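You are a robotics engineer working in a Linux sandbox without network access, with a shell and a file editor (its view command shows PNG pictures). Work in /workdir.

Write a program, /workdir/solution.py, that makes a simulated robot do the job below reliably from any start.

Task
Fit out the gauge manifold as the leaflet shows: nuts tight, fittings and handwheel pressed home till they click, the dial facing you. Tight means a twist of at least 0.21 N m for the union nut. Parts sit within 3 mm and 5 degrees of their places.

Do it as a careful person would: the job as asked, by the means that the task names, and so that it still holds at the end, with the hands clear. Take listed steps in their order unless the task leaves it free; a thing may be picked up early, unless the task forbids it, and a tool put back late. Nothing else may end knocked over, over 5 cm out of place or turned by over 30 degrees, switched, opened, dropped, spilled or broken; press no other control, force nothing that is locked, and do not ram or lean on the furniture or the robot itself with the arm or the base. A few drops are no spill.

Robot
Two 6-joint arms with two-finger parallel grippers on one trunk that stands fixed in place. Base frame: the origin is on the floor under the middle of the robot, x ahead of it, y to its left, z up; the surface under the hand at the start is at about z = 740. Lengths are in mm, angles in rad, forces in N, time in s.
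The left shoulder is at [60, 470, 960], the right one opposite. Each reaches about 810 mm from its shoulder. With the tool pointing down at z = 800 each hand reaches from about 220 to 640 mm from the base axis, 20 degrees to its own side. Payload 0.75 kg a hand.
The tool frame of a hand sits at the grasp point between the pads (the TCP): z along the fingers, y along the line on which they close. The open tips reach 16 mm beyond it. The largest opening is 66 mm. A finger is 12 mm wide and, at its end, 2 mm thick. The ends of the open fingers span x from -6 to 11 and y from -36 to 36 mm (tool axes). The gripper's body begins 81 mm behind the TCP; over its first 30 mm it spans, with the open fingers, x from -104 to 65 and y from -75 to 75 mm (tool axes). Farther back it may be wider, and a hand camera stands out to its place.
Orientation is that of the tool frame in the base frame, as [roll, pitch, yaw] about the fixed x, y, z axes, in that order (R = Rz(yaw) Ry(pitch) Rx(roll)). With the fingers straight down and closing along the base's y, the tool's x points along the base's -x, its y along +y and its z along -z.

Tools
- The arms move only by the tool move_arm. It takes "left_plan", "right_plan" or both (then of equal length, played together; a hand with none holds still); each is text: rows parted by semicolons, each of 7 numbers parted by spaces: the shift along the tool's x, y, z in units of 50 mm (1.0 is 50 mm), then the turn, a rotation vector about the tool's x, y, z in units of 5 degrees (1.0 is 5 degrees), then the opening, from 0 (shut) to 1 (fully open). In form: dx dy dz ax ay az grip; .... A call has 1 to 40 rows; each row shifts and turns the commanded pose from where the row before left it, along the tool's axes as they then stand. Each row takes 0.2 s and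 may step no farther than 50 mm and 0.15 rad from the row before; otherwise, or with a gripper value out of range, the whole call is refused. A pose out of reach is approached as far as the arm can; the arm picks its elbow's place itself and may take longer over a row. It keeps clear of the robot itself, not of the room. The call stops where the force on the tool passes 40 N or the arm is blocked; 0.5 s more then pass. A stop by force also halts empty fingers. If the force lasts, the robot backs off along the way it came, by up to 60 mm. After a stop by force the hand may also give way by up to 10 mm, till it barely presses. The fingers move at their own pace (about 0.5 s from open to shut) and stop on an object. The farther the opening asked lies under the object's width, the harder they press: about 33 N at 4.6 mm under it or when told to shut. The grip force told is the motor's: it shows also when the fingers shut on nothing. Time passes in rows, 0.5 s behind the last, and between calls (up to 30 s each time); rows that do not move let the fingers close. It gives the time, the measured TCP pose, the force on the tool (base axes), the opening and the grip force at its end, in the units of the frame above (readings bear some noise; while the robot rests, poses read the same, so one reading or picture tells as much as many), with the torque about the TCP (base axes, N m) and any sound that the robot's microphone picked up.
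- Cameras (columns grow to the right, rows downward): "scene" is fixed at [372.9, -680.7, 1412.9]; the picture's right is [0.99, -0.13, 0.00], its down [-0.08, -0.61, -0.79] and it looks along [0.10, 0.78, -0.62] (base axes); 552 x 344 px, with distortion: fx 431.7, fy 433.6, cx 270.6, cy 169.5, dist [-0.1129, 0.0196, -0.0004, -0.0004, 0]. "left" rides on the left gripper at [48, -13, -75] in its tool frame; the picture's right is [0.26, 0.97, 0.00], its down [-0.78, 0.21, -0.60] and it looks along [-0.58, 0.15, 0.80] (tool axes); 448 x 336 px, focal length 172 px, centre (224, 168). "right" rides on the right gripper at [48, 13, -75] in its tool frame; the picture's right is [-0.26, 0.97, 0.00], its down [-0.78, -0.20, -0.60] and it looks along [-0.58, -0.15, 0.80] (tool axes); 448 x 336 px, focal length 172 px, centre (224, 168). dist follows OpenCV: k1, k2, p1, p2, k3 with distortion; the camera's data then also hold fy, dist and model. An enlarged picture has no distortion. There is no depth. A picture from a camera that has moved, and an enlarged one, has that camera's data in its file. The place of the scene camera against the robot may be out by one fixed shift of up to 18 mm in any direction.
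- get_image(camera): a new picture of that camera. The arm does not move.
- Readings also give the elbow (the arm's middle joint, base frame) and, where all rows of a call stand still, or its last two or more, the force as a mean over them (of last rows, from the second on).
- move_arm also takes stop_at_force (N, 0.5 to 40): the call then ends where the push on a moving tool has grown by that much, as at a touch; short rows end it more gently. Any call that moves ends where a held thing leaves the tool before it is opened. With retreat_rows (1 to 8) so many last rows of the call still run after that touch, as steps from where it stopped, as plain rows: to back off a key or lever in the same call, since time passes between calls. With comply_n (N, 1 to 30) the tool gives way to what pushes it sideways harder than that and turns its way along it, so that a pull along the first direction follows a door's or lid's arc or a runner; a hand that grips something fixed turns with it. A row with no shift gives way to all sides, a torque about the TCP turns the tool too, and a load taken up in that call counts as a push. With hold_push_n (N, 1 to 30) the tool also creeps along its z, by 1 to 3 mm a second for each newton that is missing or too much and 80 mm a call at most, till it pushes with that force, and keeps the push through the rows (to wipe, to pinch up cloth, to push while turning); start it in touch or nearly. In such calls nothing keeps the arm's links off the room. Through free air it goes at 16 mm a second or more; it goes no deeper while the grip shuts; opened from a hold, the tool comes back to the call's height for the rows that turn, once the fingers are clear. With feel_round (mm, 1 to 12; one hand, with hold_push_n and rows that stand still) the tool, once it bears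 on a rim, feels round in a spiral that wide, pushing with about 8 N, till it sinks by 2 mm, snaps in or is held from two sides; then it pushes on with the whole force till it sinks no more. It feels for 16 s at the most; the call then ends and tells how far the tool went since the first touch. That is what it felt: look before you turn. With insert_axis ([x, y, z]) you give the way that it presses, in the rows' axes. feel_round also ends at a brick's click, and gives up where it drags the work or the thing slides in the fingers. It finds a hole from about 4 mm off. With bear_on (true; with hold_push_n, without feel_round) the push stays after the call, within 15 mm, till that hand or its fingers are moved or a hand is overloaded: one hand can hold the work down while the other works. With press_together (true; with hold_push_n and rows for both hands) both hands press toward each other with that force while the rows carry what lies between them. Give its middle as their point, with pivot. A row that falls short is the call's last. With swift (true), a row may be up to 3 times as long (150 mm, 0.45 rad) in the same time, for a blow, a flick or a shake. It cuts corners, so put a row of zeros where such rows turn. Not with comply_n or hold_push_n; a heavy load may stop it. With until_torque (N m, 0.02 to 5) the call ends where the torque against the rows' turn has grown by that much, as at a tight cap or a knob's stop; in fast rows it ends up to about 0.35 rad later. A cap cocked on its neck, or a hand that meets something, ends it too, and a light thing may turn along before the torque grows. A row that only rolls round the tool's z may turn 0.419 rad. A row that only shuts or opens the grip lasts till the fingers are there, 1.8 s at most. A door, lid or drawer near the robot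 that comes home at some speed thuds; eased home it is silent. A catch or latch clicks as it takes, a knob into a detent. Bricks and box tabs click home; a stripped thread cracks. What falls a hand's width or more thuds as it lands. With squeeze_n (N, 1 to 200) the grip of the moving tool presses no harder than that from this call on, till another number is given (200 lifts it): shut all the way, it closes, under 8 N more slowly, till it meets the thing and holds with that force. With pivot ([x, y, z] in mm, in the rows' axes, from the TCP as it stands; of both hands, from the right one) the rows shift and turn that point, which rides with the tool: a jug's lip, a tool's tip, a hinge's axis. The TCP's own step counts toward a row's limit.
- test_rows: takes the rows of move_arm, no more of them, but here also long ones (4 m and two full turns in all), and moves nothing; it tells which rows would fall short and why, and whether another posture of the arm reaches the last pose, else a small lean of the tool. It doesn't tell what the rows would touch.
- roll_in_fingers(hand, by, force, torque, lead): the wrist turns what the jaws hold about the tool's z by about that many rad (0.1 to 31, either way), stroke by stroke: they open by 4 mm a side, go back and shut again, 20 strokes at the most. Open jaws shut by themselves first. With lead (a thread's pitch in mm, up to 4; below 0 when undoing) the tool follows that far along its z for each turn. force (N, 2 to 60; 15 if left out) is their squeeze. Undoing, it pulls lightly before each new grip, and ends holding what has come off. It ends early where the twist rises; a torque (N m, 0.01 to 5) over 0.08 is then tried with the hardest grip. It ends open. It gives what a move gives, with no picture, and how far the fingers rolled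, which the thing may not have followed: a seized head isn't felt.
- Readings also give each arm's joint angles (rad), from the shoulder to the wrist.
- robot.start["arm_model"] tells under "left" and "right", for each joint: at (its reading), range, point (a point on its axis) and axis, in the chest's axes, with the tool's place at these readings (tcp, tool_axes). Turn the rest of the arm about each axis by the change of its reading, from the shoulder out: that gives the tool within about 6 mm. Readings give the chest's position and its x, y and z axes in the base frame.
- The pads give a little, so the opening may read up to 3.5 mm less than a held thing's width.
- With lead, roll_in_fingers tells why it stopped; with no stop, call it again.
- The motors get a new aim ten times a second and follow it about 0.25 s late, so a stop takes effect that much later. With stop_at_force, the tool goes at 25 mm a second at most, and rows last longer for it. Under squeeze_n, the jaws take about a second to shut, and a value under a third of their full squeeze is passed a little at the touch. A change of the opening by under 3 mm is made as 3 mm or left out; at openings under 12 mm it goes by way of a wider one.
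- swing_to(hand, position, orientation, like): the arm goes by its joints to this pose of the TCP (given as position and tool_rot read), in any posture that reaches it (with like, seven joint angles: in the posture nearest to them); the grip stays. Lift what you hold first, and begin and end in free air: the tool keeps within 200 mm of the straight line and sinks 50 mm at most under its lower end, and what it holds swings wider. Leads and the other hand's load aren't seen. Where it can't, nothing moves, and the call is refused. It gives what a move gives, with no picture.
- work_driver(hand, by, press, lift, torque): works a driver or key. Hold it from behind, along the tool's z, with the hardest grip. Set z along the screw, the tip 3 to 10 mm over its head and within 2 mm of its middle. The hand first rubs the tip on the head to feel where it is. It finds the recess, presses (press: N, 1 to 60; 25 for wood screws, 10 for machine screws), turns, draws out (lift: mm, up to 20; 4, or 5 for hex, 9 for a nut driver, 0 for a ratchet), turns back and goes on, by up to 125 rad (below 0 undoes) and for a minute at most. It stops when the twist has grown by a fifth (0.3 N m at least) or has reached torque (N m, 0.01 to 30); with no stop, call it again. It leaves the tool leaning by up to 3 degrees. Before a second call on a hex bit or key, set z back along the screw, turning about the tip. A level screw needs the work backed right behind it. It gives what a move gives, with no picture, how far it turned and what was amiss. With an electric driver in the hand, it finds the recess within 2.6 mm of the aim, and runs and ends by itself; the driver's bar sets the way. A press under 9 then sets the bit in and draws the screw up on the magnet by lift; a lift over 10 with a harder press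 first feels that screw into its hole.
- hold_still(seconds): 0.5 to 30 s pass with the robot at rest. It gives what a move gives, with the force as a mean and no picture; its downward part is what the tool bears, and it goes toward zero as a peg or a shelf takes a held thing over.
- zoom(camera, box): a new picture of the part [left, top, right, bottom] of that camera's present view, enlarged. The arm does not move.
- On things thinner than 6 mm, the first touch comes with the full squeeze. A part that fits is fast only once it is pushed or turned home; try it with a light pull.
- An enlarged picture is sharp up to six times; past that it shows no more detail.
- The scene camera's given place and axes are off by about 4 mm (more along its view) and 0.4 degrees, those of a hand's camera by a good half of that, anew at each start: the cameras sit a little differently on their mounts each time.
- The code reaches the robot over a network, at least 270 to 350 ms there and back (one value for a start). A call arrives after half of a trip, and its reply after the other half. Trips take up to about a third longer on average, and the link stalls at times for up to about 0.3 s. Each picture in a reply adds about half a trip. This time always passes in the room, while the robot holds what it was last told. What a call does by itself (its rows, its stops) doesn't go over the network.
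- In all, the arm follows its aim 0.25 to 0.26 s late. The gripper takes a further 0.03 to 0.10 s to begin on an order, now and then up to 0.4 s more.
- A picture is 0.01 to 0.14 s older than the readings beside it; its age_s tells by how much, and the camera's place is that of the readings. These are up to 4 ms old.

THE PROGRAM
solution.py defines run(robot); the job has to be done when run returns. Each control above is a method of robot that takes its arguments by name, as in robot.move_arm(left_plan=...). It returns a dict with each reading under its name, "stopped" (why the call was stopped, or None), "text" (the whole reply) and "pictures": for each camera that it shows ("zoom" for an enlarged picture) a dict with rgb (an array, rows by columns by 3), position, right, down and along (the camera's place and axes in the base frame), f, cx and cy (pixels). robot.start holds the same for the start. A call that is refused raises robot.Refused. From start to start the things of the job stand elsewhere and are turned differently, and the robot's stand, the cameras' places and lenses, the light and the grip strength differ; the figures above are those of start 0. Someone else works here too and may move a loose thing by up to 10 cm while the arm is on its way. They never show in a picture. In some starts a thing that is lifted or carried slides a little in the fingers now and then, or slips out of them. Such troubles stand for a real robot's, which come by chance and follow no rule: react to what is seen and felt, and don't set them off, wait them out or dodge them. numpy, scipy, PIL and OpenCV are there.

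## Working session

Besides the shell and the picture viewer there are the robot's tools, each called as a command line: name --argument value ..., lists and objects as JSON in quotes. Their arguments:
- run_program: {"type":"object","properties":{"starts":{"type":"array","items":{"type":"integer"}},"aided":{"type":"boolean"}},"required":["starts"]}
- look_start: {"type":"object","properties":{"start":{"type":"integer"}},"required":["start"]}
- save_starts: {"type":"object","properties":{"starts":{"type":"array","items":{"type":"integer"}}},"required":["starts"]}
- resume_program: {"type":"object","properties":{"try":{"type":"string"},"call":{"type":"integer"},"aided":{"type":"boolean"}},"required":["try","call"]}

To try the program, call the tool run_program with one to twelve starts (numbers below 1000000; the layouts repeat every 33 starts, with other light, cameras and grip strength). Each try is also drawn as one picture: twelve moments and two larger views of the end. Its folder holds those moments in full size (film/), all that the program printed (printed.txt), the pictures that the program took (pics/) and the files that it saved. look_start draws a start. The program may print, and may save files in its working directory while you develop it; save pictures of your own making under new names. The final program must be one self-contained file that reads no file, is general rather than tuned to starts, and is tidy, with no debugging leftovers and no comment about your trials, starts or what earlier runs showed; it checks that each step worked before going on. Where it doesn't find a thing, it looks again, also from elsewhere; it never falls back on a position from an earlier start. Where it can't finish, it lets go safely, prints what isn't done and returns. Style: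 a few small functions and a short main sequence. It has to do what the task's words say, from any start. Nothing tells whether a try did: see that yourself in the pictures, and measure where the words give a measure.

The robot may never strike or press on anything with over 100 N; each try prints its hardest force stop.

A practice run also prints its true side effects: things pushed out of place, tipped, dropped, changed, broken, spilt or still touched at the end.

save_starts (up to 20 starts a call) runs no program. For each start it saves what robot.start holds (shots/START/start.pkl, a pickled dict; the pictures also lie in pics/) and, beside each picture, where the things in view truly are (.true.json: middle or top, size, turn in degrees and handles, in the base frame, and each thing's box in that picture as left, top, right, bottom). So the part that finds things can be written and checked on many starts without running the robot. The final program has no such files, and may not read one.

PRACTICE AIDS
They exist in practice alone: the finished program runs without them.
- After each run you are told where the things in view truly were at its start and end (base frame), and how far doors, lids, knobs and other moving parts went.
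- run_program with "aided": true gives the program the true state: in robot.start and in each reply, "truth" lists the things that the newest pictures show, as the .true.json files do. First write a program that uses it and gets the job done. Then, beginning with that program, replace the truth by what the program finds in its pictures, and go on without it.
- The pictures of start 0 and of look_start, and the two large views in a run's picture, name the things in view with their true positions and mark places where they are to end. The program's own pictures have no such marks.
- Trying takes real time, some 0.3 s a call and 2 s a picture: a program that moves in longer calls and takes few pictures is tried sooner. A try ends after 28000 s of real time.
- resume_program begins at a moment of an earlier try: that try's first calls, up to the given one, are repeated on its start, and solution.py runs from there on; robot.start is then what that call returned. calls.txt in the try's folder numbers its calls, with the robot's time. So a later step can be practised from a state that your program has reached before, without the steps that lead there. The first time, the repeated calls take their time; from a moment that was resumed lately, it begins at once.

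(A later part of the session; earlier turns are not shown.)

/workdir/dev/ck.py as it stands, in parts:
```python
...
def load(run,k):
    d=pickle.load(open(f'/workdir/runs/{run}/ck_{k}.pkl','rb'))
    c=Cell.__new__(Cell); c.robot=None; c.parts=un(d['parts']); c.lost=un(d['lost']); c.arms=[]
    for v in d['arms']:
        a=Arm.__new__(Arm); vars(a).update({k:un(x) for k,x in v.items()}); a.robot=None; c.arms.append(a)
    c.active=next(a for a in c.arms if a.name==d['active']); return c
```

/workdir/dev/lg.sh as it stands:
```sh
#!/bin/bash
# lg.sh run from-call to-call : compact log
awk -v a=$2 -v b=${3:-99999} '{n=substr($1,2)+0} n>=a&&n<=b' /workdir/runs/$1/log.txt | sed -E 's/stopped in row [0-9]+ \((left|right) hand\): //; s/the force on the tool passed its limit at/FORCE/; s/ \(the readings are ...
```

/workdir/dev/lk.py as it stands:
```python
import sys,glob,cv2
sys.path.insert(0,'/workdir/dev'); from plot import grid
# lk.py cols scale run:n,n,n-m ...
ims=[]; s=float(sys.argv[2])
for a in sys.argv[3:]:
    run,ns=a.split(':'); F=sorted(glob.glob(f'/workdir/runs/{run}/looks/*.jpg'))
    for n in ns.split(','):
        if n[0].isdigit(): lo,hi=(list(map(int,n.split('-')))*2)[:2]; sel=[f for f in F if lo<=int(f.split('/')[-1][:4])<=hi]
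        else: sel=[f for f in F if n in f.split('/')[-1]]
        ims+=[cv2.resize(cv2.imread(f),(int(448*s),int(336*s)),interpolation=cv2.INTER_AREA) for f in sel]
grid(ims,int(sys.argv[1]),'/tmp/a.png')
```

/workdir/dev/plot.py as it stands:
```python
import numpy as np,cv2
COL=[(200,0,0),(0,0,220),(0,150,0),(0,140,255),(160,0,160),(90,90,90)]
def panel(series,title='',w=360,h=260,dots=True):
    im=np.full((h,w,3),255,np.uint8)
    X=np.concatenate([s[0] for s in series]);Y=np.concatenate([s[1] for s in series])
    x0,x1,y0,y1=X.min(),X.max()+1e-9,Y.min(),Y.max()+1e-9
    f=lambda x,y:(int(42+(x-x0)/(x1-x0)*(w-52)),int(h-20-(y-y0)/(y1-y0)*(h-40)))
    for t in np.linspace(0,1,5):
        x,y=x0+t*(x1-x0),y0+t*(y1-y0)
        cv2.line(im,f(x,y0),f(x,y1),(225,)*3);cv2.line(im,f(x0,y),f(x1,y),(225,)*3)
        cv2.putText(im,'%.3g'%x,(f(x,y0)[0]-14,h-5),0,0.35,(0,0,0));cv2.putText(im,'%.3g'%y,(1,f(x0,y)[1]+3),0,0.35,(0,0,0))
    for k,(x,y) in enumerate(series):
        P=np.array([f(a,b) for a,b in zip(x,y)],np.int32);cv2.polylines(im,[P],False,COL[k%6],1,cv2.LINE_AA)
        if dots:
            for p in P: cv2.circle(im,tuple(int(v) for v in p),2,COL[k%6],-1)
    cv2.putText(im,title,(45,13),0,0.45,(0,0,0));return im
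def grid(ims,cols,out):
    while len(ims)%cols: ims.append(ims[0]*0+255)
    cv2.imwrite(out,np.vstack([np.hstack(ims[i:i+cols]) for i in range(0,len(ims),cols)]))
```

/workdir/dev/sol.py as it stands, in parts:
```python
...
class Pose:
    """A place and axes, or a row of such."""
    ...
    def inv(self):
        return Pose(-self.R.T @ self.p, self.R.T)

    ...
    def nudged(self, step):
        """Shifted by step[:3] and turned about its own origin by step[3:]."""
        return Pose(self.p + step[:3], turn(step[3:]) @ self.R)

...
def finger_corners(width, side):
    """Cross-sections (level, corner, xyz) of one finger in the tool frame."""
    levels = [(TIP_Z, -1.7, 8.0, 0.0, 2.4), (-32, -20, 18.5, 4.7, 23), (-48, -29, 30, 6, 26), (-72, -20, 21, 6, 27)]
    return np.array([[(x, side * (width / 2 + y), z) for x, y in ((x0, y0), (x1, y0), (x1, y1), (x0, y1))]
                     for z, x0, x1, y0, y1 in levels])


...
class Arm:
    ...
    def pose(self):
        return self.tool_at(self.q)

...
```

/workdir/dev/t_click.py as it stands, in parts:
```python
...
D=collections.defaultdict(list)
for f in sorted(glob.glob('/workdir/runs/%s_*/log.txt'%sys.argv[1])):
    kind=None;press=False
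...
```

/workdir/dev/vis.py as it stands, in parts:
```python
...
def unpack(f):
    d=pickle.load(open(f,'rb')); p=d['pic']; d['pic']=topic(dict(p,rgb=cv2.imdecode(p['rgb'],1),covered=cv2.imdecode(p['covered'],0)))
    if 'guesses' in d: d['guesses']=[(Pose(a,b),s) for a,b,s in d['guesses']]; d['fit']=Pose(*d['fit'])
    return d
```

```bash
cd /workdir/runs; grep -H "!!\|carried False\|push False" 036*/log.txt | sed 's/\/log.txt//; s/036_start//' | sed -E 's/stopped in row [0-9]+ \((left|right) hand\): //; s/the force on the tool passed its limit at/FORCE/' | awk '{ if (length($0)>150) print substr($0,1,70) " ... " substr($0,length($0)-70); else print }'
```

```text
67:#219 push False 5.2@0/0.4 5.0@0/0.4 5.0@1/0.5 5.1@2/0.3 5.1@3/0.3
67:#682 push False 27.7@0/0.8 26.1@0/1.0 24.7@0/0.8 22.7@0/0.6 20.1@0/ ... 7 0.2@10/0.5 0.1@12/0.8 -0.3@15/0.9 -0.8@15/1.5 -1.1@15/1.0 -1.3@15/0.9
67:#784 push False 29.1@0/1.6 28.2@0/0.5 27.2@0/0.1 25.7@0/0.4 24.8@0/ ... .6 0.1@7/0.7 -0.1@9/0.5 -0.4@10/0.4 -0.4@12/0.3 -0.5@15/0.5 -0.5@15/0.6
67:#872 push False 30.7@0/1.8 28.3@1/0.4 26.4@1/0.7 25.5@1/0.3 25.1@1/ ... 3/0.1 -0.8@3/0.2 -0.7@4/1.3 -1.1@5/1.3 -1.2@6/1.4 -1.2@7/1.4 -1.2@8/1.4
68:#134 push False 4.7@0/0.7 3.8@0/0.5 3.7@0/0.6 3.6@1/0.4 3.4@2/0.4 3 ... 9/0.2 2.4@10/0.4 2.5@12/0.4 2.5@15/0.4 2.5@18/0.4 2.5@21/0.7 2.5@24/1.1
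68:#138 carried False
68:#179 !! Upset the ferrule is not where it was
68:#814 push False 28.6@0/0.8 28.4@0/1.1 28.4@1/1.1 28.5@2/1.1 28.5@3/1.1
68:#836 push False 26.6@0/0.8 26.6@0/0.8 26.5@1/2.3 26.4@2/2.3 26.4@3/ ... .6 26.5@6/2.7 26.6@7/3.7 26.4@9/4.1 26.5@10/4.5 26.1@12/5.1 24.6@15/7.1
68:#871 push False 28.6@0/1.2 28.5@0/1.7 28.2@1/1.7 23.6@2/1.1 20.0@2/ ... 9@6/0.6 1.0@7/0.5 0.8@9/0.9 0.8@10/0.4 0.5@12/0.4 0.4@15/0.6 0.1@15/1.2
68:#948 push False 27.1@0/1.4 26.3@0/1.0 25.9@0/1.3 25.5@1/1.7 21.7@1/ ... @5/2.5 0.8@5/2.9 -0.1@5/1.3 -0.0@5/1.4 -0.2@6/1.0 -0.6@7/1.2 -0.4@8/1.1
69:#259 push False 6.4@0/1.2 6.4@0/1.2 6.4@1/1.3 6.2@2/1.1 4.8@3/0.8 4.8@3/0.8 4.8@4/0.8 4.8@5/0.5 4.7@6/0.4 4.8@7/0.5 4.8@8/0.4
69:#285 push False 6.5@0/0.6 6.5@0/0.3 4.1@1/1.2 3.9@1/0.8 3.8@2/0.8 3 ... 9/0.6 3.8@10/1.0 3.7@12/1.0 3.6@15/1.5 3.9@18/2.2 3.9@21/2.3 4.0@24/2.5
69:#316 push False 6.7@0/0.6 5.5@0/0.1 4.8@0/0.5 4.8@0/0.4 4.0@1/0.5 3 ... 9/1.0 3.7@10/0.7 3.7@12/0.7 3.7@15/0.9 3.7@18/2.1 3.9@21/2.4 4.1@24/2.8
69:#339 push False 6.3@0/0.2 3.9@0/0.6 3.8@0/0.4 3.6@1/0.3 3.7@2/0.4 3 ... 9/0.3 3.7@10/0.4 3.5@12/0.8 3.5@15/0.9 3.6@18/1.2 3.7@21/1.3 3.7@24/1.9
69:#360 push False 7.4@0/0.3 6.4@1/0.5 4.6@1/0.3 4.1@1/0.2 4.1@1/0.2 4.0@2/0.5 4.3@3/0.4 4.1@4/0.3 4.2@5/0.5 4.2@6/0.5 3.9@7/0.6 4.2@9/0.7
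69:#380 push False 7.8@0/1.5 5.5@1/1.2 5.7@1/2.4 5.7@2/1.8 5.4@3/2.2
69:#402 push False 6.2@0/0.8 5.5@0/0.2 6.0@0/1.6 4.7@1/0.3 4.3@1/0.6 3 ... .9@5/0.6 4.1@6/0.2 4.1@7/0.4 4.0@9/0.5 4.0@10/0.5 4.0@12/0.4 4.1@15/1.2
69:#426 push False 5.5@0/0.9 5.7@0/1.2 4.0@1/1.0 3.7@1/0.7 4.0@2/0.6 3 ... 9/0.8 3.7@10/0.9 3.8@12/1.7 3.9@15/1.9 3.8@18/2.1 3.7@21/2.0 3.5@24/1.9
69:#427 !! Upset the ferrule does not go in
69:#458 push False 4.4@0/0.9 3.8@0/0.7 3.9@0/0.4 3.7@1/0.2 3.8@2/0.7 4 ... 9/0.6 3.8@10/0.2 4.0@12/0.6 4.0@15/0.7 3.8@18/1.1 4.0@21/1.8 3.9@24/1.7
69:#475 push False 4.2@0/0.9 4.3@0/0.6 4.4@1/0.2 4.4@2/0.4 4.3@3/0.4 4.1@4/0.4 4.0@5/0.2 4.1@6/0.1 4.1@7/0.2 4.1@9/0.3
69:#505 push False 5.4@0/0.8 5.4@0/0.6 5.9@1/0.3 4.7@2/1.2 4.7@2/1.2 4 ... @7/1.2 3.9@9/1.7 4.0@10/1.7 3.9@12/1.7 3.8@15/1.8 3.9@18/1.9 4.1@21/1.8
69:#535 push False 5.2@0/1.1 3.6@0/0.1 4.1@0/0.9 3.9@1/0.7 3.7@2/0.8 3 ... @7/0.0 3.7@9/0.2 4.1@10/0.5 3.9@12/0.6 3.9@15/0.8 3.9@18/0.8 4.3@21/1.1
69:#560 push False 5.8@0/2.0 5.8@0/0.8 5.7@1/0.6 5.7@2/0.7 4.4@3/0.9 4.1@3/0.9 4.3@4/1.0 4.1@5/0.6 4.0@6/0.9 4.1@7/0.8 4.2@8/1.3
69:#581 push False 6.4@0/0.9 5.8@0/0.4 5.7@0/1.3 6.2@1/0.9 5.1@2/0.4 5 ... 6 4.0@3/1.1 4.2@4/1.3 3.8@5/1.4 4.0@5/1.5 4.1@6/1.6 3.9@7/1.4 4.2@9/1.6
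69:#603 push False 8.2@0/0.6 5.8@1/0.7 5.1@1/0.7 5.1@1/0.6 4.5@2/0.3 4.6@2/0.4 4.1@3/1.2 4.1@3/1.2 4.1@4/1.2 4.0@5/1.0 3.9@6/1.2 4.1@7/1.1 4.4@8/1.5
69:#611 !! Upset a pose was out of reach
69:#631 push False 5.2@0/0.9 5.2@0/0.8 4.8@1/0.3 4.6@2/0.4 4.7@3/0.5 4.7@4/0.5 4.9@5/0.5 4.7@6/0.4 4.5@7/0.5 4.3@8/0.3
69:#649 push False 5.5@0/0.8 4.3@0/0.4 4.2@0/0.7 4.2@1/0.3 4.3@2/0.4 4.6@3/0.4 4.4@4/0.5 4.5@5/0.4 4.1@6/0.3 4.1@7/0.3 4.0@8/0.2 4.5@10/0.5
69:#668 push False 5.5@0/0.8 5.7@0/0.9 5.9@1/0.5 5.5@2/0.5 5.7@2/1.1 5.5@3/0.6
69:#697 push False 5.5@0/0.7 4.9@0/0.6 5.0@0/0.9 3.9@1/1.2 4.1@1/1.2 4 ... .9@5/1.2 3.9@6/1.2 3.8@7/1.2 3.8@9/1.2 3.7@10/0.8 3.8@12/1.0 4.2@15/1.4
69:#719 push False 6.6@0/0.6 6.4@0/0.6 5.0@1/1.1 4.3@1/1.6 4.2@1/1.5 4.3@2/1.5 4.4@3/1.5 4.2@4/1.5 4.4@5/1.7 4.3@6/1.4 4.1@7/1.4 4.3@8/1.9
69:#743 push False 6.5@0/0.7 7.3@0/0.9 6.3@1/1.1 6.1@1/0.5 6.3@2/0.7 5.9@3/0.6 6.0@3/0.8
69:#763 push False 6.0@0/1.4 5.6@0/1.1 5.7@0/1.0 5.4@1/0.9 6.8@2/1.2 6.0@3/1.4 5.8@3/1.1
69:#778 push False 5.9@0/0.3 5.7@0/0.8 5.6@1/0.7 5.5@2/0.5 5.8@3/0.1
69:#779 !! Upset the ferrule does not go in
69:#1331 push False 26.5@0/3.1 26.6@0/3.1 26.6@1/3.1 18.5@2/12.8
69:#1365 push False 31.6@0/0.9 30.6@1/0.2 29.4@1/0.3 27.7@1/0.9 26.0@1 ...  9.6@1/1.3 7.7@1/1.0 7.7@1/0.5 5.1@2/1.0 2.6@2/1.7 0.2@2/1.5 -2.6@2/2.1
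69:#1381 carried False
69:#1404 !! Upset the vent is not where it was
69:#1436 !! Upset the vent is not where it was
69:#1446 !! Failed no arm can get at the vent
70:#55 !! Upset the ferrule is not where it was
70:#577 carried False
70:#582 !! Upset the nut has shifted
70:#618 push False 5.5@0/0.7 5.2@0/0.9 5.1@1/0.9 5.2@2/1.2 5.2@3/1.1
70:#769 push False 28.0@0/1.3 27.2@0/1.2 26.6@0/0.8 26.3@0/0.1 25.7@1/ ... @6/1.0 0.5@7/1.2 0.2@9/1.6 0.2@10/1.6 0.1@12/1.5 0.1@15/1.6 -0.2@15/1.8
70:#928 push False 29.1@0/1.4 28.2@0/0.9 27.4@0/0.5 27.1@0/0.5 26.8@1/ ... 2 1.1@2/0.5 1.0@3/0.5 0.9@4/1.0 1.0@5/0.9 0.9@6/0.8 1.0@7/0.9 0.9@8/0.2
74:#212 carried False
74:#567 !! Upset the nut has shifted
74:#777 push False 27.7@0/0.8 27.2@0/0.3 26.5@0/0.3 25.5@0/0.4 23.3@0/ ... 2/1.6 4.3@12/1.8 3.2@15/2.8 2.0@15/4.0 1.5@15/4.1 1.4@15/4.2 1.2@15/4.2
74:#923 push False 25.9@0/0.3 22.7@0/0.9 19.3@0/0.6 15.2@0/0.8 10.9@0/ ... 7 1.3@2/1.9 1.2@3/0.3 0.9@4/0.2 0.8@5/0.8 0.4@6/1.2 0.5@7/1.5 0.2@8/1.6
75:#241 push False 2.6@0/0.6 2.7@0/0.6 2.9@1/0.6 3.0@2/0.4 2.7@3/0.6 3 ... 9/0.7 2.9@10/0.8 2.8@12/0.6 2.8@15/0.6 2.6@18/0.7 2.7@21/0.7 2.8@24/0.6
75:#267 push False 7.5@0/1.1 4.6@1/1.1 4.6@1/1.1 4.3@2/0.7 4.1@3/0.7 4 ... 9/0.5 2.6@10/0.5 3.0@12/0.4 2.8@15/0.4 2.8@18/0.4 2.6@21/0.5 2.9@24/0.3
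75:#297 push False 4.7@0/0.4 4.6@0/0.4 4.5@1/0.3 4.5@2/0.4 4.4@3/0.5 4 ... 9/0.1 2.9@10/0.1 3.0@12/0.2 2.8@15/0.1 2.8@18/0.1 2.8@21/0.1 2.7@24/0.2
75:#326 push False 4.5@0/0.7 4.3@0/0.2 4.1@1/0.4 4.2@2/0.2 4.3@3/0.4 3 ... 9/0.3 2.5@10/0.4 2.6@12/0.4 2.6@15/0.4 2.6@18/0.4 2.6@21/0.4 2.3@24/0.2
75:#330 carried False
75:#637 push False 5.7@0/0.8 5.7@0/0.8 5.7@1/1.4 5.6@2/1.1 5.7@3/1.4
75:#778 carried False
75:#1051 push False 26.6@0/0.9 20.6@0/0.5 15.2@0/0.8 11.7@0/1.4 11.4@0 ... 2/0.5 10.9@3/0.8 11.0@4/0.3 11.0@5/0.2 10.8@6/0.2 10.9@7/0.3 10.8@8/1.0
75:#1057 carried False
75:#1085 push False 1.0@0/1.0 0.5@0/1.9 0.8@0/2.1 0.3@1/2.1 0.3@1/2.1  ... 4/0.7 -0.8@5/1.0 -0.8@6/0.9 -1.4@7/0.7 -1.4@7/0.7 -2.2@8/0.4 -2.9@8/0.3
75:#1091 carried False
75:#1112 push False 1.2@0/1.3 0.9@0/1.5 0.3@1/1.1 0.1@1/1.0 0.1@2/0.9 0.1@3/0.6 -0.0@4/0.4 -0.2@5/0.3 -1.1@6/0.2 -1.1@6/0.2 -2.6@7/0.7
76:#735 push False 29.5@0/1.0 29.2@0/1.1 26.7@1/1.3 26.8@1/1.0 26.4@2/ ... .1 10.7@7/1.2 10.6@9/1.1 10.3@10/1.8 10.2@12/2.4 10.0@15/2.7 9.9@15/2.6
76:#825 push False 28.0@0/0.7 25.8@0/1.0 22.7@0/0.6 20.3@0/0.4 17.3@0/ ... /0.6 0.8@9/0.1 0.7@10/0.4 0.6@12/0.6 -0.0@15/2.1 0.0@15/2.3 -0.1@15/2.4
76:#908 push False 28.3@0/0.1 27.9@0/0.1 25.8@1/0.3 24.5@1/0.5 21.8@1/ ... 3 1.7@4/0.5 1.7@4/0.6 1.8@5/0.7 1.7@6/0.8 2.1@7/1.1 1.4@8/1.1 1.3@8/1.1
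77:#612 carried False
77:#800 push False 27.4@0/0.9 27.6@0/1.0 27.6@1/0.8 27.4@2/1.1 27.1@3/0.7 27.1@4/1.0 27.0@5/0.7 27.3@6/0.7 27.4@7/0.5 27.4@8/0.4
77:#830 push False 15.5@0/0.3 15.4@0/0.2 12.8@1/0.1 12.6@1/0.1 10.9@2/ ... 0.4 0.2@7/0.4 0.1@9/0.3 -0.0@10/0.4 -0.1@12/0.6 -0.4@15/1.2 -0.4@15/1.2
77:#892 !! Upset the held thing left the tool; the commanded pose is now the measured one
77:#983 !! Upset the vent is not where it was
77:#1004 !! Upset the vent is not where it was
77:#1144 !! Failed no vent was found
78:#595 !! Upset FORCE 40 N (the readings are from after the stop); the commanded pose is now the measured one
78:#866 push False 28.7@0/1.5 28.6@0/0.9 26.3@1/0.0 26.0@1/0.1 24.5@2/ ... @6/0.7 0.7@7/0.5 0.8@9/0.8 0.6@10/1.2 0.4@12/1.3 0.1@15/2.7 -0.1@15/2.6
78:#960 push False 29.1@0/0.4 28.1@0/0.6 26.7@0/0.7 26.9@0/0.2 23.7@1/ ... .8 1.1@10/1.8 0.6@12/3.0 0.5@12/3.0 -1.4@15/4.6 -1.5@15/4.4 -1.6@15/4.4
78:#1043 push False 26.7@0/0.5 27.3@0/1.2 26.9@1/0.5 24.4@1/0.6 23.1@1 ... 7 1.9@3/1.7 1.4@4/0.9 1.3@4/0.2 1.3@5/0.3 1.2@6/0.4 1.5@7/0.7 1.3@8/1.0
79:#702 push False 28.1@0/1.0 28.0@0/0.5 26.9@1/0.4 26.2@1/0.3 26.0@1/ ... 6@6/0.2 0.5@7/0.6 0.5@9/0.0 0.6@10/0.6 0.4@12/1.0 0.3@15/1.1 0.1@15/1.3
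79:#795 push False 30.5@0/0.9 29.8@1/0.9 28.5@1/0.5 25.7@1/0.8 24.1@1/ ... 9@6/0.5 0.7@7/0.7 0.5@9/0.7 0.4@10/0.5 0.7@12/0.8 0.4@15/1.3 0.3@15/1.6
79:#895 push False 28.8@0/0.5 24.7@0/0.2 22.9@0/1.4 22.8@0/3.4 20.0@1/ ... 3/2.3 10.5@3/2.4 10.5@4/2.4 10.5@5/2.5 10.4@6/2.5 10.7@7/1.7 10.6@8/1.6
82:#228 !! Upset FORCE 40 N (the readings are from after the stop); the commanded pose is now the measured one
82:#229 push False 3.9@0/1.0 3.6@0/0.6 3.6@1/0.6 3.4@2/0.4 3.2@3/0.6 2 ... @7/0.6 2.8@9/0.3 2.6@10/0.5 2.8@12/0.5 2.9@15/0.5 2.9@18/0.4 3.1@21/1.0
82:#233 carried False
82:#240 !! Upset the fingers did not close on the ferrule
82:#274 push False 3.7@0/0.9 3.8@0/0.9 3.0@1/0.8 3.0@1/0.9 2.9@2/0.9 2 ... 9/1.2 2.7@10/1.4 2.4@12/1.4 2.4@15/1.0 2.7@18/1.3 2.6@21/1.2 2.9@24/1.4
82:#278 carried False
82:#287 !! Upset the fingers did not close on the ferrule
82:#670 carried False
82:#964 push False 27.2@0/0.7 24.4@0/0.9 20.0@0/0.7 15.1@0/0.2 11.7@0/ ... 8 0.7@2/1.0 0.7@3/1.2 0.9@4/1.5 0.8@5/1.1 0.9@6/1.0 0.6@7/0.7 0.7@8/0.6
85:#266 !! Upset the ferrule is not where it was
```

```bash
cd /workdir/dev; ./lg.sh 036_start69 180 320; echo; ./lg.sh 036_start69 779 850; echo; ./lg.sh 036_start75 180 372
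```

```text
#180 look ferrule n83 s0.92 True at [0.0,53.5,51.6] moved [0.0,-0.5,0.9] tilt 0.4 
#180 carried True
#180 STEP 2 ferrule vent real 402s
#180 CARRY ferrule [-30.6,-35.2,0.3] tilt 0 left cost 28 cant -0 tool 6/6 reach 531/540 to [0.0,-12.0,50.7]
#181 reset left  [0.8,-0.6,0.9] w 24.8 
#184 look ferrule n71 s0.87 True at [-30.1,-35.2,0.9] moved [0.5,-0.0,0.6] tilt 0.1 
#190 hand ferrule n70 s0.78 moved(tool) [0.7,-0.1,-0.0] [-0.6,-0.4,-0.0] w 15.2
#191 reset left held [-0.5,-0.3,-1.0] w 15.2 
#194 hand ferrule n86 s0.96 moved(tool) [-0.0,0.0,0.1] [0.1,0.5,0.0] w 15.2
#215 push True 4.4@0/0.2 4.4@0/0.3 4.3@1/0.5 4.3@2/0.5 4.2@3/0.5 3.6@4/0.6 3.9@4/0.6 3.5@5/0.8 2.5@6/0.7 2.5@6/0.7 2.4@7/0.6 2.0@9/0.7 2.4@10/0.6 1.6@12/0.7 1.5@12/0.7 1.0@15/0.7 1.1@15/0.8 1.0@18/0.7
#219 look ferrule n87 s0.97 True at [-0.1,-12.3,51.7] moved [-0.1,-0.3,1.0] tilt 0.4 
#219 carried True
#219 STEP 3 ferrule hose real 445s
#219 CARRY ferrule [224.4,76.1,0.2] tilt 0 left cost 64 cant -0 tool 38/38 reach 563/473 to [0.0,-78.0,50.7]
#220 reset left  [0.3,-0.1,0.9] w 25.2 
#224 look ferrule n91 s0.97 True at [223.0,75.9,0.8] moved [-1.3,-0.1,0.6] tilt 0.1 
#233 hand ferrule n63 s0.94 moved(tool) [-0.1,-0.0,-0.1] [-0.2,-0.1,0.1] w 14.8
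#234 reset left held [-0.3,0.3,-0.1] w 14.8 
#237 hand ferrule n61 s0.92 moved(tool) [1.4,-0.3,-2.4] [-0.1,1.1,0.1] w 14.8
#247 settle 10 [-0.7,1.0,0.8]
#259 push False 6.4@0/1.2 6.4@0/1.2 6.4@1/1.3 6.2@2/1.1 4.8@3/0.8 4.8@3/0.8 4.8@4/0.8 4.8@5/0.5 4.7@6/0.4 4.8@7/0.5 4.8@8/0.4
#262 hand ferrule n58 s0.87 moved(tool) [1.2,0.3,-0.5] [-0.9,16.6,0.1] w 14.8
#285 push False 6.5@0/0.6 6.5@0/0.3 4.1@1/1.2 3.9@1/0.8 3.8@2/0.8 3.8@3/0.7 3.9@4/0.7 3.8@5/0.8 3.8@6/0.8 3.7@7/0.9 3.8@9/0.6 3.8@10/1.0 3.7@12/1.0 3.6@15/1.5 3.9@18/2.2 3.9@21/2.3 4.0@24/2.5
#288 hand ferrule n64 s0.94 moved(tool) [-0.6,-0.0,0.7] [0.1,-1.3,-0.1] w 14.8
#316 push False 6.7@0/0.6 5.5@0/0.1 4.8@0/0.5 4.8@0/0.4 4.0@1/0.5 3.9@1/0.7 4.0@2/0.9 4.0@3/0.4 4.0@4/0.7 4.0@5/0.5 4.0@6/0.9 4.0@7/0.5 3.7@9/1.0 3.7@10/0.7 3.7@12/0.7 3.7@15/0.9 3.7@18/2.1 3.9@21/2.4 4.1@24/2.8
#319 hand ferrule n63 s0.93 moved(tool) [-0.0,0.0,-0.0] [0.0,0.0,-0.1] w 14.8

#779 !! Upset the ferrule does not go in
#779 recover 
#781 hand ferrule n62 s0.91 moved(tool) [0.0,-0.1,-0.1] [0.1,-0.2,-0.1] w 14.8
#782 reset left held [-0.8,-0.1,0.2] w 14.8 
#786 hand ferrule n64 s0.94 moved(tool) [0.0,-0.0,-0.0] [-0.0,-0.3,0.0] w 14.8
#792 push True 0.8@0/1.5 0.9@0/2.3 0.7@1/1.5 0.7@2/1.5
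#796 CARRY ferrule [-150.0,-60.0,0.0] tilt 0 left cost 32 cant 0 tool 16/16 reach 441/546 to [0.0,-78.0,50.7]
#797 reset left  [-0.0,0.5,0.0] w 24.8 
#800 look ferrule n107 s0.93 True at [-149.5,-61.6,0.8] moved [0.5,-1.6,0.8] tilt 0.2 
#806 hand ferrule n78 s0.94 moved(tool) [0.5,0.1,0.2] [-0.3,-0.1,0.1] w 14.8
#807 reset left held [0.2,0.2,-0.0] w 14.8 
#810 hand ferrule n76 s0.90 moved(tool) [-0.1,0.0,0.2] [-0.3,0.3,0.1] w 14.8
#827 push True 6.0@0/0.9 3.7@0/0.7 3.6@0/0.9 3.9@1/0.8 4.1@2/0.9 3.8@3/0.8 2.2@4/1.0 1.9@4/0.7 1.5@5/0.7 1.6@6/0.4 1.6@7/0.4 1.6@9/0.3 0.8@10/0.5 0.8@10/0.6
#831 look ferrule n71 s0.79 True at [-0.7,-77.5,51.4] moved [-0.7,0.5,0.7] tilt 0.7 
#831 carried True
#831 STEP 4 nut dial real 1110s
#831 CARRY nut [-157.6,78.2,3.0] tilt 1 left cost 0 cant 0 tool 1/0 reach 383/475 to [0.0,120.0,51.7]
#832 reset left  [0.3,0.3,0.2] w 24.8 
#837 look nut n175 s0.88 True at [-155.9,79.8,1.3] moved [1.6,1.6,-1.7] tilt 0.4 
#843 hand nut n146 s0.92 moved(tool) [0.2,-0.0,0.5] [0.2,-0.0,-0.0] w 30.7
#844 reset left held [-0.1,-0.1,-0.6] w 30.7 
#847 hand nut n147 s0.94 moved(tool) [0.0,-0.0,-0.0] [-0.1,-0.1,0.0] w 30.3

#180 reset left  [-0.7,0.2,-2.3] w 24.8 
#183 look ferrule n90 s0.92 True at [32.0,185.9,0.7] moved [-0.4,-1.7,-0.1] tilt 0.2 
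#189 hand ferrule n79 s0.92 moved(tool) [0.1,-0.2,0.1] [-0.0,-0.4,-0.0] w 15.0
#190 reset left held [-0.4,0.3,-0.7] w 15.0 
#193 hand ferrule n81 s0.93 moved(tool) [-0.1,0.0,0.3] [0.0,-0.2,0.0] w 15.0
#199 push True -0.0@0/0.6 0.1@0/0.7 -0.1@1/1.2 -0.1@2/1.2
#203 look ferrule n112 s0.94 True at [-149.0,-0.8,0.2] moved [1.0,-0.8,0.2] tilt 0.1 
#203 carried True
#203 CARRY ferrule [-149.0,-0.8,0.2] tilt 0 right cost 21 cant -0 tool 6/6 reach 514/545 to [0.0,-78.0,50.7]
#204 reset left  [-0.0,-0.2,0.3] w 25.0 
#206 reset right  [-1.5,-0.6,-3.2] w 24.6 
#209 look ferrule n100 s0.87 True at [-148.3,-1.3,0.8] moved [0.7,-0.6,0.6] tilt 0.0 
#217 hand ferrule n77 s0.92 moved(tool) [1.3,0.1,-0.1] [0.2,0.3,-0.0] w 15.0
#218 reset right held [0.1,0.0,-0.5] w 15.0 
#221 hand ferrule n75 s0.89 moved(tool) [0.2,0.0,-0.2] [-0.1,0.2,0.0] w 15.0
#241 push False 2.6@0/0.6 2.7@0/0.6 2.9@1/0.6 3.0@2/0.4 2.7@3/0.6 3.2@4/0.7 2.9@5/0.6 2.6@6/0.7 2.9@7/0.7 2.9@9/0.7 2.9@10/0.8 2.8@12/0.6 2.8@15/0.6 2.6@18/0.7 2.7@21/0.7 2.8@24/0.6
#244 hand ferrule n75 s0.89 moved(tool) [-0.0,-0.0,0.1] [-0.0,0.4,0.0] w 15.0
#267 push False 7.5@0/1.1 4.6@1/1.1 4.6@1/1.1 4.3@2/0.7 4.1@3/0.7 4.1@4/0.7 2.9@5/0.8 2.6@5/0.8 2.9@6/0.8 2.9@7/0.2 2.9@9/0.5 2.6@10/0.5 3.0@12/0.4 2.8@15/0.4 2.8@18/0.4 2.6@21/0.5 2.9@24/0.3
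#270 hand ferrule n77 s0.92 moved(tool) [-0.0,-0.0,0.0] [0.1,0.0,-0.0] w 15.0
#297 push False 4.7@0/0.4 4.6@0/0.4 4.5@1/0.3 4.5@2/0.4 4.4@3/0.5 4.5@4/0.5 4.7@5/0.4 4.2@6/0.6 4.0@6/0.6 3.7@7/0.5 2.7@9/0.1 2.6@9/0.1 2.9@10/0.1 3.0@12/0.2 2.8@15/0.1 2.8@18/0.1 2.8@21/0.1 2.7@24/0.2
#300 hand ferrule n75 s0.87 moved(tool) [-0.7,0.0,0.1] [-0.3,-4.1,0.0] w 15.0
#326 push False 4.5@0/0.7 4.3@0/0.2 4.1@1/0.4 4.2@2/0.2 4.3@3/0.4 3.5@4/0.5 3.1@4/0.5 2.2@5/0.3 2.2@5/0.3 2.2@6/0.3 2.4@7/0.4 2.4@9/0.3 2.5@10/0.4 2.6@12/0.4 2.6@15/0.4 2.6@18/0.4 2.6@21/0.4 2.3@24/0.2
#330 look ferrule n83 s0.92 True at [-0.9,-78.0,52.9] moved [-0.9,0.0,-0.2] tilt 0.9 
#330 carried False
#330 CARRY ferrule [-0.9,-78.0,52.9] tilt 1 right cost 23 cant -0 tool 7/8 reach 541/538 to [0.0,-78.0,50.7]
#331 reset right  [0.6,0.7,1.2] w 25.0 
#334 look ferrule n79 s0.86 True at [-1.0,-78.0,53.7] moved [-0.1,0.0,0.9] tilt 1.2 
#355 push True 3.3@0/0.5 3.3@0/0.4 3.3@1/0.4 3.2@2/0.2 3.1@3/0.3 3.1@4/0.3 3.2@5/0.1 3.2@6/0.1 3.2@7/0.1 3.2@9/0.1 2.8@10/0.2 2.1@12/0.1 2.0@12/0.3 1.9@15/0.0 1.8@18/0.2 1.8@21/0.2 1.9@24/0.3
#359 look ferrule n80 s0.89 True at [-0.8,-78.1,51.4] moved [-0.8,-0.1,0.7] tilt 0.1 
#359 carried True
#359 STEP 4 nut dial real 598s
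#359 CARRY nut [-114.2,-212.0,1.2] tilt 0 right cost 0 cant 0 tool 0/0 reach 388/536 to [-150.0,0.0,-0.0]
#360 reset right  [1.0,0.5,1.8] w 24.8 
#365 look nut n176 s0.88 True at [-114.1,-212.1,0.5] moved [0.1,-0.1,-0.7] tilt 0.4 
```

```bash
cd /workdir/dev; cat ck.py | head -30; cat > t_tip.py <<'E'
from vis import *
import glob,re,sys
def un(x): return Pose(*x[1:])
for run in sorted(glob.glob('/workdir/runs/'+sys.argv[1]+'*')):
    ck=pickle.load(open(run+'/ck_4.pkl','rb')) if glob.glob(run+'/ck_4.pkl') else None
    if not ck: continue
    eyes={a['name']:un(a['mount']).nudged(a['calibration'][9:]) for a in ck['arms']}
    out=[]; arm=None; tip=None
    for l in open(run+'/log.txt'):
        w=l.split()
        if w[1]=='STEP' and int(w[2])>3: break
        if w[1]=='CARRY': arm=w[6]; port=l.strip().endswith('50.7]'); tilt=w[12]; tip=None
        if w[1]=='hand' and w[2]=='ferrule':
            d=unpack(run+'/looks/%04d_hand_ferrule.pkl'%int(w[0][1:])); tool=d['pic'].pose@eyes[arm].inv()
            c=np.concatenate([finger_corners(15,s)[0] for s in (-1,1)]); tip=(d['fit'].inv()@(tool@c))[:,2].min()
        if w[1]=='push' and port and tip is not None:
            h,f=w[-1].split('/')[0].split('@'); out.append('%s:%.1f>%s@%s'%(tilt.split('/')[1],5.3-tip,h,f))
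    print(run[-7:],' '.join(out[:9]))
E
python3 t_tip.py '03[56]'
```

```text
import sys,pickle; sys.path.insert(0,'/workdir/dev')
from sol import *
np.set_printoptions(precision=1,suppress=True,linewidth=170)
def un(x):
    if isinstance(x,list): return [un(y) for y in x]
    if isinstance(x,tuple): return Pose(*x[1:]) if x[0]=='Pose' else Part(x[1],un(x[2]),x[3]) if x[0]=='Part' else tuple(un(x[1]))
    return x
def load(run,k):
    d=pickle.load(open(f'/workdir/runs/{run}/ck_{k}.pkl','rb'))
    c=Cell.__new__(Cell); c.robot=None; c.parts=un(d['parts']); c.lost=un(d['lost']); c.arms=[]
    for v in d['arms']:
        a=Arm.__new__(Arm); vars(a).update({k:un(x) for k,x in v.items()}); a.robot=None; c.arms.append(a)
    c.active=next(a for a in c.arms if a.name==d['active']); return c
start33 0:-0.6>4.1@3 0:-0.7>0.4@10 8:-2.8>0.8@12 18:-2.1>0.1@12 36:-0.9>0.8@18
start34 0:0.3>0.9@10 0:-0.6>0.2@10 0:-0.8>4.6@3 0:-0.7>0.8@10 0:-0.4>4.4@3 0:-0.6>4.4@3 0:-0.7>4.3@3 0:-0.6>4.4@3 0:-0.5>4.5@3
start35 8:-0.7>0.5@12 20:-1.6>0.8@26 10:-0.7>0.9@12 22:0.2>1.1@30
start37 0:-2.3>4.2@3 0:-2.2>0.6@21 8:-3.2>0.8@15 24:-2.1>0.5@10 30:-0.2>0.7@15
start38 0:-0.9>0.9@9 8:-1.5>0.4@15 26:-0.7>0.6@8 8:-0.5>0.5@9
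start39 16:0.8>0.6@9 12:-0.3>0.8@10 12:-2.6>4.3@3 12:-2.5>4.1@3 12:-2.6>0.6@15 0:-0.9>4.6@3 0:-0.8>4.5@3 0:-0.8>4.5@3 0:-0.8>4.4@3
start40 0:-0.7>0.5@9 0:-1.9>0.7@8 4:-0.4>4.4@3 4:-0.3>4.7@3 4:-0.4>0.9@18 16:-1.0>1.0@18
start42 0:2.3>0.9@30 8:-2.0>0.2@12 18:-2.2>0.8@18 6:-0.7>4.6@3 6:-0.9>0.9@21
start44 0:-1.3>4.1@3 0:-1.4>0.5@10 2:2.6>1.6@26 12:-0.6>4.2@3 12:-0.6>4.2@3 12:-0.6>0.5@12 14:-0.4>0.4@9
start49 0:-1.2>4.3@3 0:-3.4>0.8@18 0:-1.2>0.5@12 4:-1.3>0.5@18 18:-0.9>0.8@10
start50 16:-1.1>0.9@15 22:-2.0>4.2@3 22:-2.0>0.7@15 8:-2.1>1.0@12 0:-1.5>0.6@10
start51 16:0.7>0.3@21 10:-1.4>0.9@15 2:0.0>4.6@3 2:-0.0>0.9@18 4:0.7>0.5@8
start67 0:-1.3>0.9@8 0:0.6>0.8@15 0:1.1>0.9@15 0:1.0>5.1@3 0:0.9>0.9@21
start68 8:-1.3>0.2@10 20:2.2>2.5@24 8:-0.5>0.9@18 24:-2.0>0.7@8
start69 0:-2.1>1.0@10 2:0.3>0.9@12 6:0.3>1.0@18 38:3.5>4.8@8 38:2.6>4.0@24 38:2.7>4.1@24 38:2.7>3.7@24 38:2.8>4.2@9 38:2.7>5.4@3
start70 0:-0.7>0.8@15 8:-0.8>1.0@10 24:-1.3>0.8@12 26:-2.9>0.9@9
start74 2:-2.2>0.9@8 10:-0.4>0.3@8 20:-2.6>0.7@10 28:-2.1>0.7@10
start75 0:-1.2>0.3@12 8:-0.3>-0.1@8 18:-0.5>0.8@8 6:2.8>2.8@24 6:2.7>2.9@24 6:2.7>2.7@24 6:2.3>2.3@24
start76 0:-3.8>0.4@8 10:-0.9>1.0@10 18:-1.5>0.6@8 6:-0.1>0.6@18
start77 0:0.2>1.0@9 2:0.3>0.3@9 12:-2.5>0.6@8 14:-0.1>0.9@9
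start78 6:-0.6>0.7@12 18:-3.1>0.7@8 28:-2.5>0.7@12 16:-0.6>0.3@10
start79 0:0.6>0.0@12 8:-2.0>0.4@10 20:-0.8>0.5@10 12:-1.9>0.9@21
start82 0:-0.8>0.6@9 0:-0.5>0.5@8 4:-0.7>0.5@8 20:2.7>3.1@21
start85 0:-2.0>0.3@21 0:-1.5>0.6@15 12:-0.5>0.8@18 12:-2.2>0.9@18
```

```bash
cd /workdir/dev; python3 lk.py 4 0.75 035_start33:611 036_start69:1334 036_start70:211 036_start74:592 036_start76:590 036_start77:579 036_start82:204 036_start85:240; for x in 035_start33:611 036_start70:211 036_start74:592 036_start76:590 036_start77:579 036_start82:204 036_start85:240; do r=${x%:*}; n=${x#*:}; echo == $x; ./lg.sh $r $((n-12)) $((n+36)) | cut -c1-150 | grep -v reset | head -9; done
```

```text
== 035_start33:611
#599 look nut n174 s0.92 True at [37.2,-20.7,1.8] moved [0.4,-1.0,0.5] tilt 0.7 
#611 hand nut n49 s0.32 moved(tool) [-5.6,0.8,-2.9] [-0.9,0.1,-0.0] w 30.4
#614 hand nut n147 s0.91 moved(tool) [0.9,0.3,0.9] [-0.5,0.2,0.2] w 30.4
#627 settle 10 [-0.5,0.3,-1.2]
#641 push True 8.7@0/1.4 8.1@1/1.2 7.6@1/0.7 7.4@1/0.7 5.9@2/1.2 3.6@2/0.8 3.2@2/1.0 1.7@3/0.5 1.7@3/0.5 1.2@4/0.1 1.4@4/0.3 1.5@5/0.1 1.4@6/0.2
#645 look nut n170 s0.94 True at [-0.5,-78.7,51.7] moved [-0.5,-0.7,0.0] tilt 0.7 
#645 carried True
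#645 SCREW right tool 0 span 170
== 036_start70:211
#201 look ferrule n95 s0.81 True at [49.3,-22.2,1.8] moved [-3.2,-3.2,0.8] tilt 0.1 
#211 hand ferrule n30 s0.38 moved(tool) [-13.1,-0.6,4.5] [1.8,2.5,-0.1] w 14.7
#214 hand ferrule n78 s0.92 moved(tool) [-0.2,-0.3,1.7] [0.3,-0.0,-0.2] w 14.7
#236 push True 6.6@0/1.0 5.4@0/0.8 4.9@0/0.7 4.6@0/0.4 3.3@1/0.7 3.8@1/0.6 3.7@2/0.6 3.5@3/0.6 3.5@4/0.5 2.2@5/0.6 1.4@5/0.8 1.4@5/0.7 1.1@6/0.2 1.1@7
#240 look ferrule n75 s0.88 True at [-0.6,-77.7,51.5] moved [-0.6,0.3,0.8] tilt 3.0 
#240 carried True
#240 STEP 4 nut dial real 467s
#240 CARRY nut [-152.5,90.9,2.5] tilt 0 left cost 0 cant 0 tool 0/0 reach 414/506 to [0.0,120.0,51.7]
#245 look nut n181 s0.91 True at [-152.9,91.1,0.6] moved [-0.4,0.2,-1.9] tilt 0.3 
== 036_start74:592
#581 look nut n158 s0.79 True at [36.7,-168.5,1.9] moved [0.4,-0.9,0.4] tilt 0.3 
#592 hand nut n53 s0.32 moved(tool) [-7.7,-0.2,8.3] [-5.3,7.4,0.4] w 31.2
#596 hand nut n125 s0.88 moved(tool) [-0.1,0.1,0.9] [-0.6,-0.2,0.3] w 31.2
#609 push True 2.2@0/0.3 1.0@0/0.9 0.9@0/0.9 0.9@1/0.8 0.8@2/1.0 0.6@3/0.7 0.6@4/0.8 0.6@5/0.7 0.6@6/0.7
#613 look nut n164 s0.93 True at [-0.1,-78.9,51.9] moved [-0.1,-0.9,0.2] tilt 0.9 
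#613 carried True
#613 SCREW right tool 24 span 90
== 036_start76:590
#581 look nut n175 s0.92 True at [41.8,-14.4,2.3] moved [0.1,-0.9,1.4] tilt 0.3 
#590 hand nut n67 s0.48 moved(tool) [-5.3,-0.5,-7.1] [5.7,-6.3,-0.0] w 30.4
#593 hand nut n133 s0.90 moved(tool) [0.8,0.1,1.0] [0.1,0.3,-0.0] w 30.4
#610 push True 6.9@0/0.7 6.8@0/0.5 5.9@1/0.1 3.3@1/1.4 1.2@1/1.5 0.4@1/0.9 0.4@1/0.9 0.3@2/0.7 0.3@3/0.7 0.3@4/0.6 0.7@5/0.9 0.2@6/0.9 0.3@6/0.8
#614 look nut n168 s0.94 True at [-0.7,-78.6,51.4] moved [-0.7,-0.6,-0.3] tilt 0.9 
#614 carried True
#614 SCREW right tool 0 span 170
== 036_start77:579
#568 look nut n145 s0.80 True at [168.2,136.9,0.6] moved [-1.3,0.5,-0.5] tilt 0.7 
#575 hand nut n128 s0.88 moved(tool) [0.1,-0.3,-0.9] [-0.1,0.1,0.1] w 30.8
#579 hand nut n68 s0.50 moved(tool) [-10.6,-0.1,7.7] [0.3,22.0,0.0] w 30.5
#598 settle 10 [-1.1,0.2,-2.9]
#602 push True 8.9@0/0.8 8.6@1/0.7 -18.7@2/12.6
#606 look nut n47 s0.27 False at [0.8,-76.7,48.2] moved [0.8,1.3,-3.5] tilt 1.2 
#612 look nut n66 s0.38 False at [-0.5,-76.1,46.9] moved [-0.5,1.9,-4.8] tilt 3.8 
#612 carried False
#614 look nut n63 s0.37 False at [-0.4,-75.5,46.6] moved [-0.4,2.5,-5.1] tilt 3.9 
== 036_start82:204
#192 look ferrule n92 s0.79 True at [46.4,-70.3,0.8] moved [-1.6,2.3,0.3] tilt 0.3 
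#204 hand ferrule n23 s0.30 moved(tool) [-0.6,-0.1,-3.5] [0.1,-5.6,-0.0] w 15.1
#208 hand ferrule n75 s0.90 moved(tool) [0.2,0.2,0.7] [-0.7,-0.3,0.3] w 15.1
#228 !! Upset FORCE 40 N
#229 push False 3.9@0/1.0 3.6@0/0.6 3.6@1/0.6 3.4@2/0.4 3.2@3/0.6 2.9@4/0.2 2.9@5/0.2 3.0@6/0.4 3.0@7/0.6 2.8@9/0.3 2.6@10/0.5 2.8@12/0.5 2.9@15/0.5 2
#233 look ferrule n71 s0.79 True at [-0.6,-77.6,53.1] moved [-0.6,0.4,-0.2] tilt 1.0 
#233 carried False
#233 CARRY ferrule [-0.6,-77.6,53.1] tilt 1 left cost 38 cant 1 tool 21/20 reach 539/541 to [0.0,-78.0,50.7]
#237 look ferrule n85 s0.85 True at [-0.8,-78.2,54.5] moved [-0.2,-0.6,1.4] tilt 0.5 
== 036_start85:240
#231 look ferrule n89 s0.75 True at [28.8,-161.6,0.9] moved [-0.1,-0.3,0.5] tilt 0.2 
#240 hand ferrule n42 s0.48 moved(tool) [-1.1,0.1,0.7] [0.1,-0.5,0.0] w 14.7
#243 hand ferrule n83 s0.97 moved(tool) [-1.2,0.1,0.8] [0.2,-0.8,0.0] w 14.7
#253 push True 2.4@0/1.9 1.5@1/0.8 0.7@1/1.0 -0.1@1/0.9 0.0@1/1.0 0.0@2/1.1
#257 look ferrule n115 s0.97 True at [-149.2,-129.3,-0.8] moved [0.8,0.7,-0.8] tilt 0.1 
#257 carried True
#257 CARRY ferrule [-149.2,-129.3,-0.8] tilt 0 left cost 26 cant 0 tool 10/10 reach 512/546 to [0.0,-78.0,50.7]
#261 look ferrule n25 s0.23 False at [-154.2,-131.7,-0.7] moved [-4.9,-2.4,0.1] tilt 0.0 
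#266 look ferrule n6 s0.05 False at [-149.8,-128.9,-0.8] moved [-0.5,0.5,-0.0] tilt 0.1 
```

View /tmp/a.png

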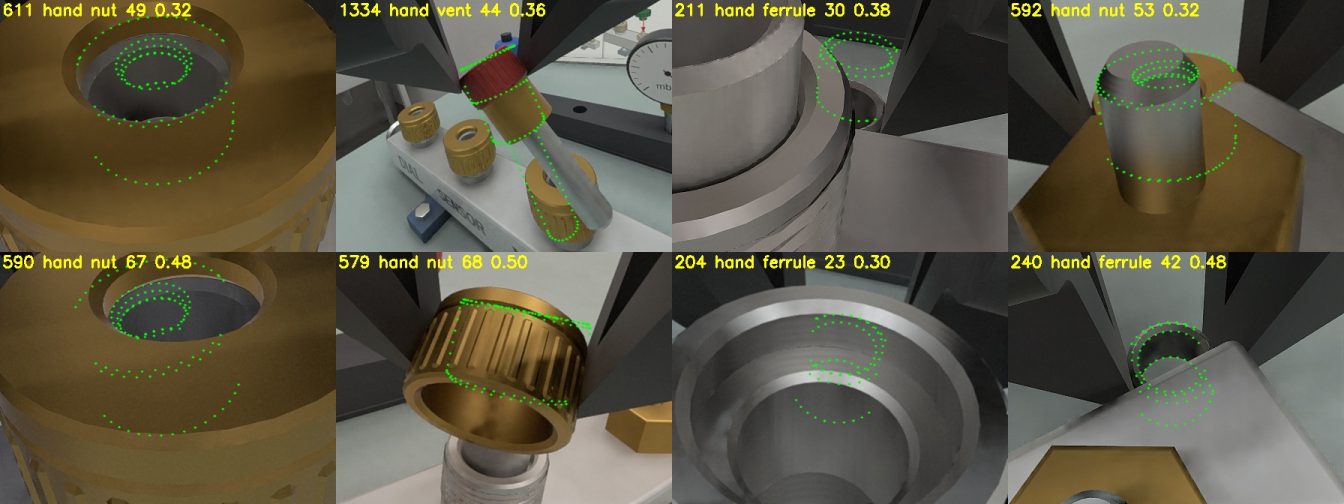

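```bash
cd /workdir/runs; for f in 03[0-9]_*/log.txt; do awk -v f=${f%/log.txt} '/CARRY/{c=$3" "$4" "$7" "$13} /left the tool|slipped out/{print f,$1,c; w=1} w&&/searched/{print "     ",$0; w=0}' $f; done | cut -c1-170
```

```text
030_start15 #348 nut [-138.0,-131.5,1.3] right [0.0,54.0,51.7]
030_start7 #227 nut [-93.9,101.4,0.5] left [0.0,120.0,51.7]
      #232 searched v110,-110 d110,-40 h110,30 s110,100 n-47,-242 n-54,-33 n55,-221 h-167,-270 n-92,104 missing []
031_start14 #460 nut [-120.2,-215.4,0.0] right 328/560
      #465 searched v110,-110 d110,-40 h110,30 s110,100 n175,130 h-155,-19 n-117,-213 missing []
033_start2 #333 nut [23.8,192.1,-0.3] left 509/549
      #339 searched v110,-110 d110,-40 h110,30 s110,100 n39,-49 h-143,120 n210,-48 f-228,107 n66,194 missing []
034_start0 #134 ferrule [69.0,209.6,0.4] left 19/10
      #138 searched v110,-110 d110,-40 h110,30 s110,100 n-193,80 n37,-20 n113,-219 n-142,-62 f-71,48 f-54,10 h-162,-143 f-4,55 missing []
034_start0 #185 ferrule [-1.2,54.0,53.9] left 20/12
034_start0 #186 ferrule [-1.2,54.0,53.9] left 20/12
      #190 searched v110,-110 d110,-40 h110,30 s110,100 n-193,80 n37,-20 n113,-219 n-142,-62 f-71,48 f-54,10 h-162,-143 f0,54 missing []
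034_start0 #352 ferrule [0.1,-78.4,51.9] right 13/6
034_start0 #353 ferrule [0.1,-78.4,51.9] right 13/6
      #364 searched v110,-110 d110,-40 h110,30 s110,100 n-193,80 n37,-20 n113,-219 n-142,-62 h-162,-143 f-7,-78 missing []
034_start13 #300 ferrule [-72.9,25.6,7.1] right 24/68
      #305 searched v110,-110 d110,-40 h110,30 s110,100 n-139,60 n45,30 n-156,-3 h-111,-102 n-113,-238 f-127,12 missing []
034_start13 #517 nut [-0.7,53.1,51.5] left 18/10
      #521 searched v110,-110 d110,-40 h110,30 s110,100 n45,30 n-156,-3 h-111,-102 n0,54 missing []
035_start34 #451 nut [-127.6,-172.8,2.1] left 0/0
035_start34 #849 vent [110.0,-110.0,4.0] left 22/22
      #855 searched d110,-40 s110,100 h-98,147 v60,-112 missing []
035_start37 #231 ferrule [80.9,-12.3,0.3] left 30/30
      #236 searched v110,-110 d110,-40 h110,30 s110,100 n-166,-25 n-153,91 h-42,-7 n184,71 n35,175 f66,-17 missing []
035_start37 #398 nut [-166.0,-25.5,1.8] left 0/0
      #403 searched v110,-110 d110,-40 h110,30 s110,100 h-42,-7 n184,71 n35,175 n-63,44 missing []
035_start37 #555 nut [-146.4,-58.0,17.3] left 24/66
      #637 searched v110,-110 d110,-40 h110,30 s110,100 n174,63 h-37,-15 missing ['nut']
035_start38 #177 ferrule [30.2,130.2,1.0] left 6/6
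      #192 searched v110,-110 d110,-40 h110,30 s110,100 n-142,-4 n-10,-263 n-101,-275 n-184,-151 h-36,214 f71,122 missing []
036_start77 #892 vent [110.0,-110.0,4.0] right 32/32
      #971 searched d110,-40 s110,100 h33,-213 v89,-102 missing []
```

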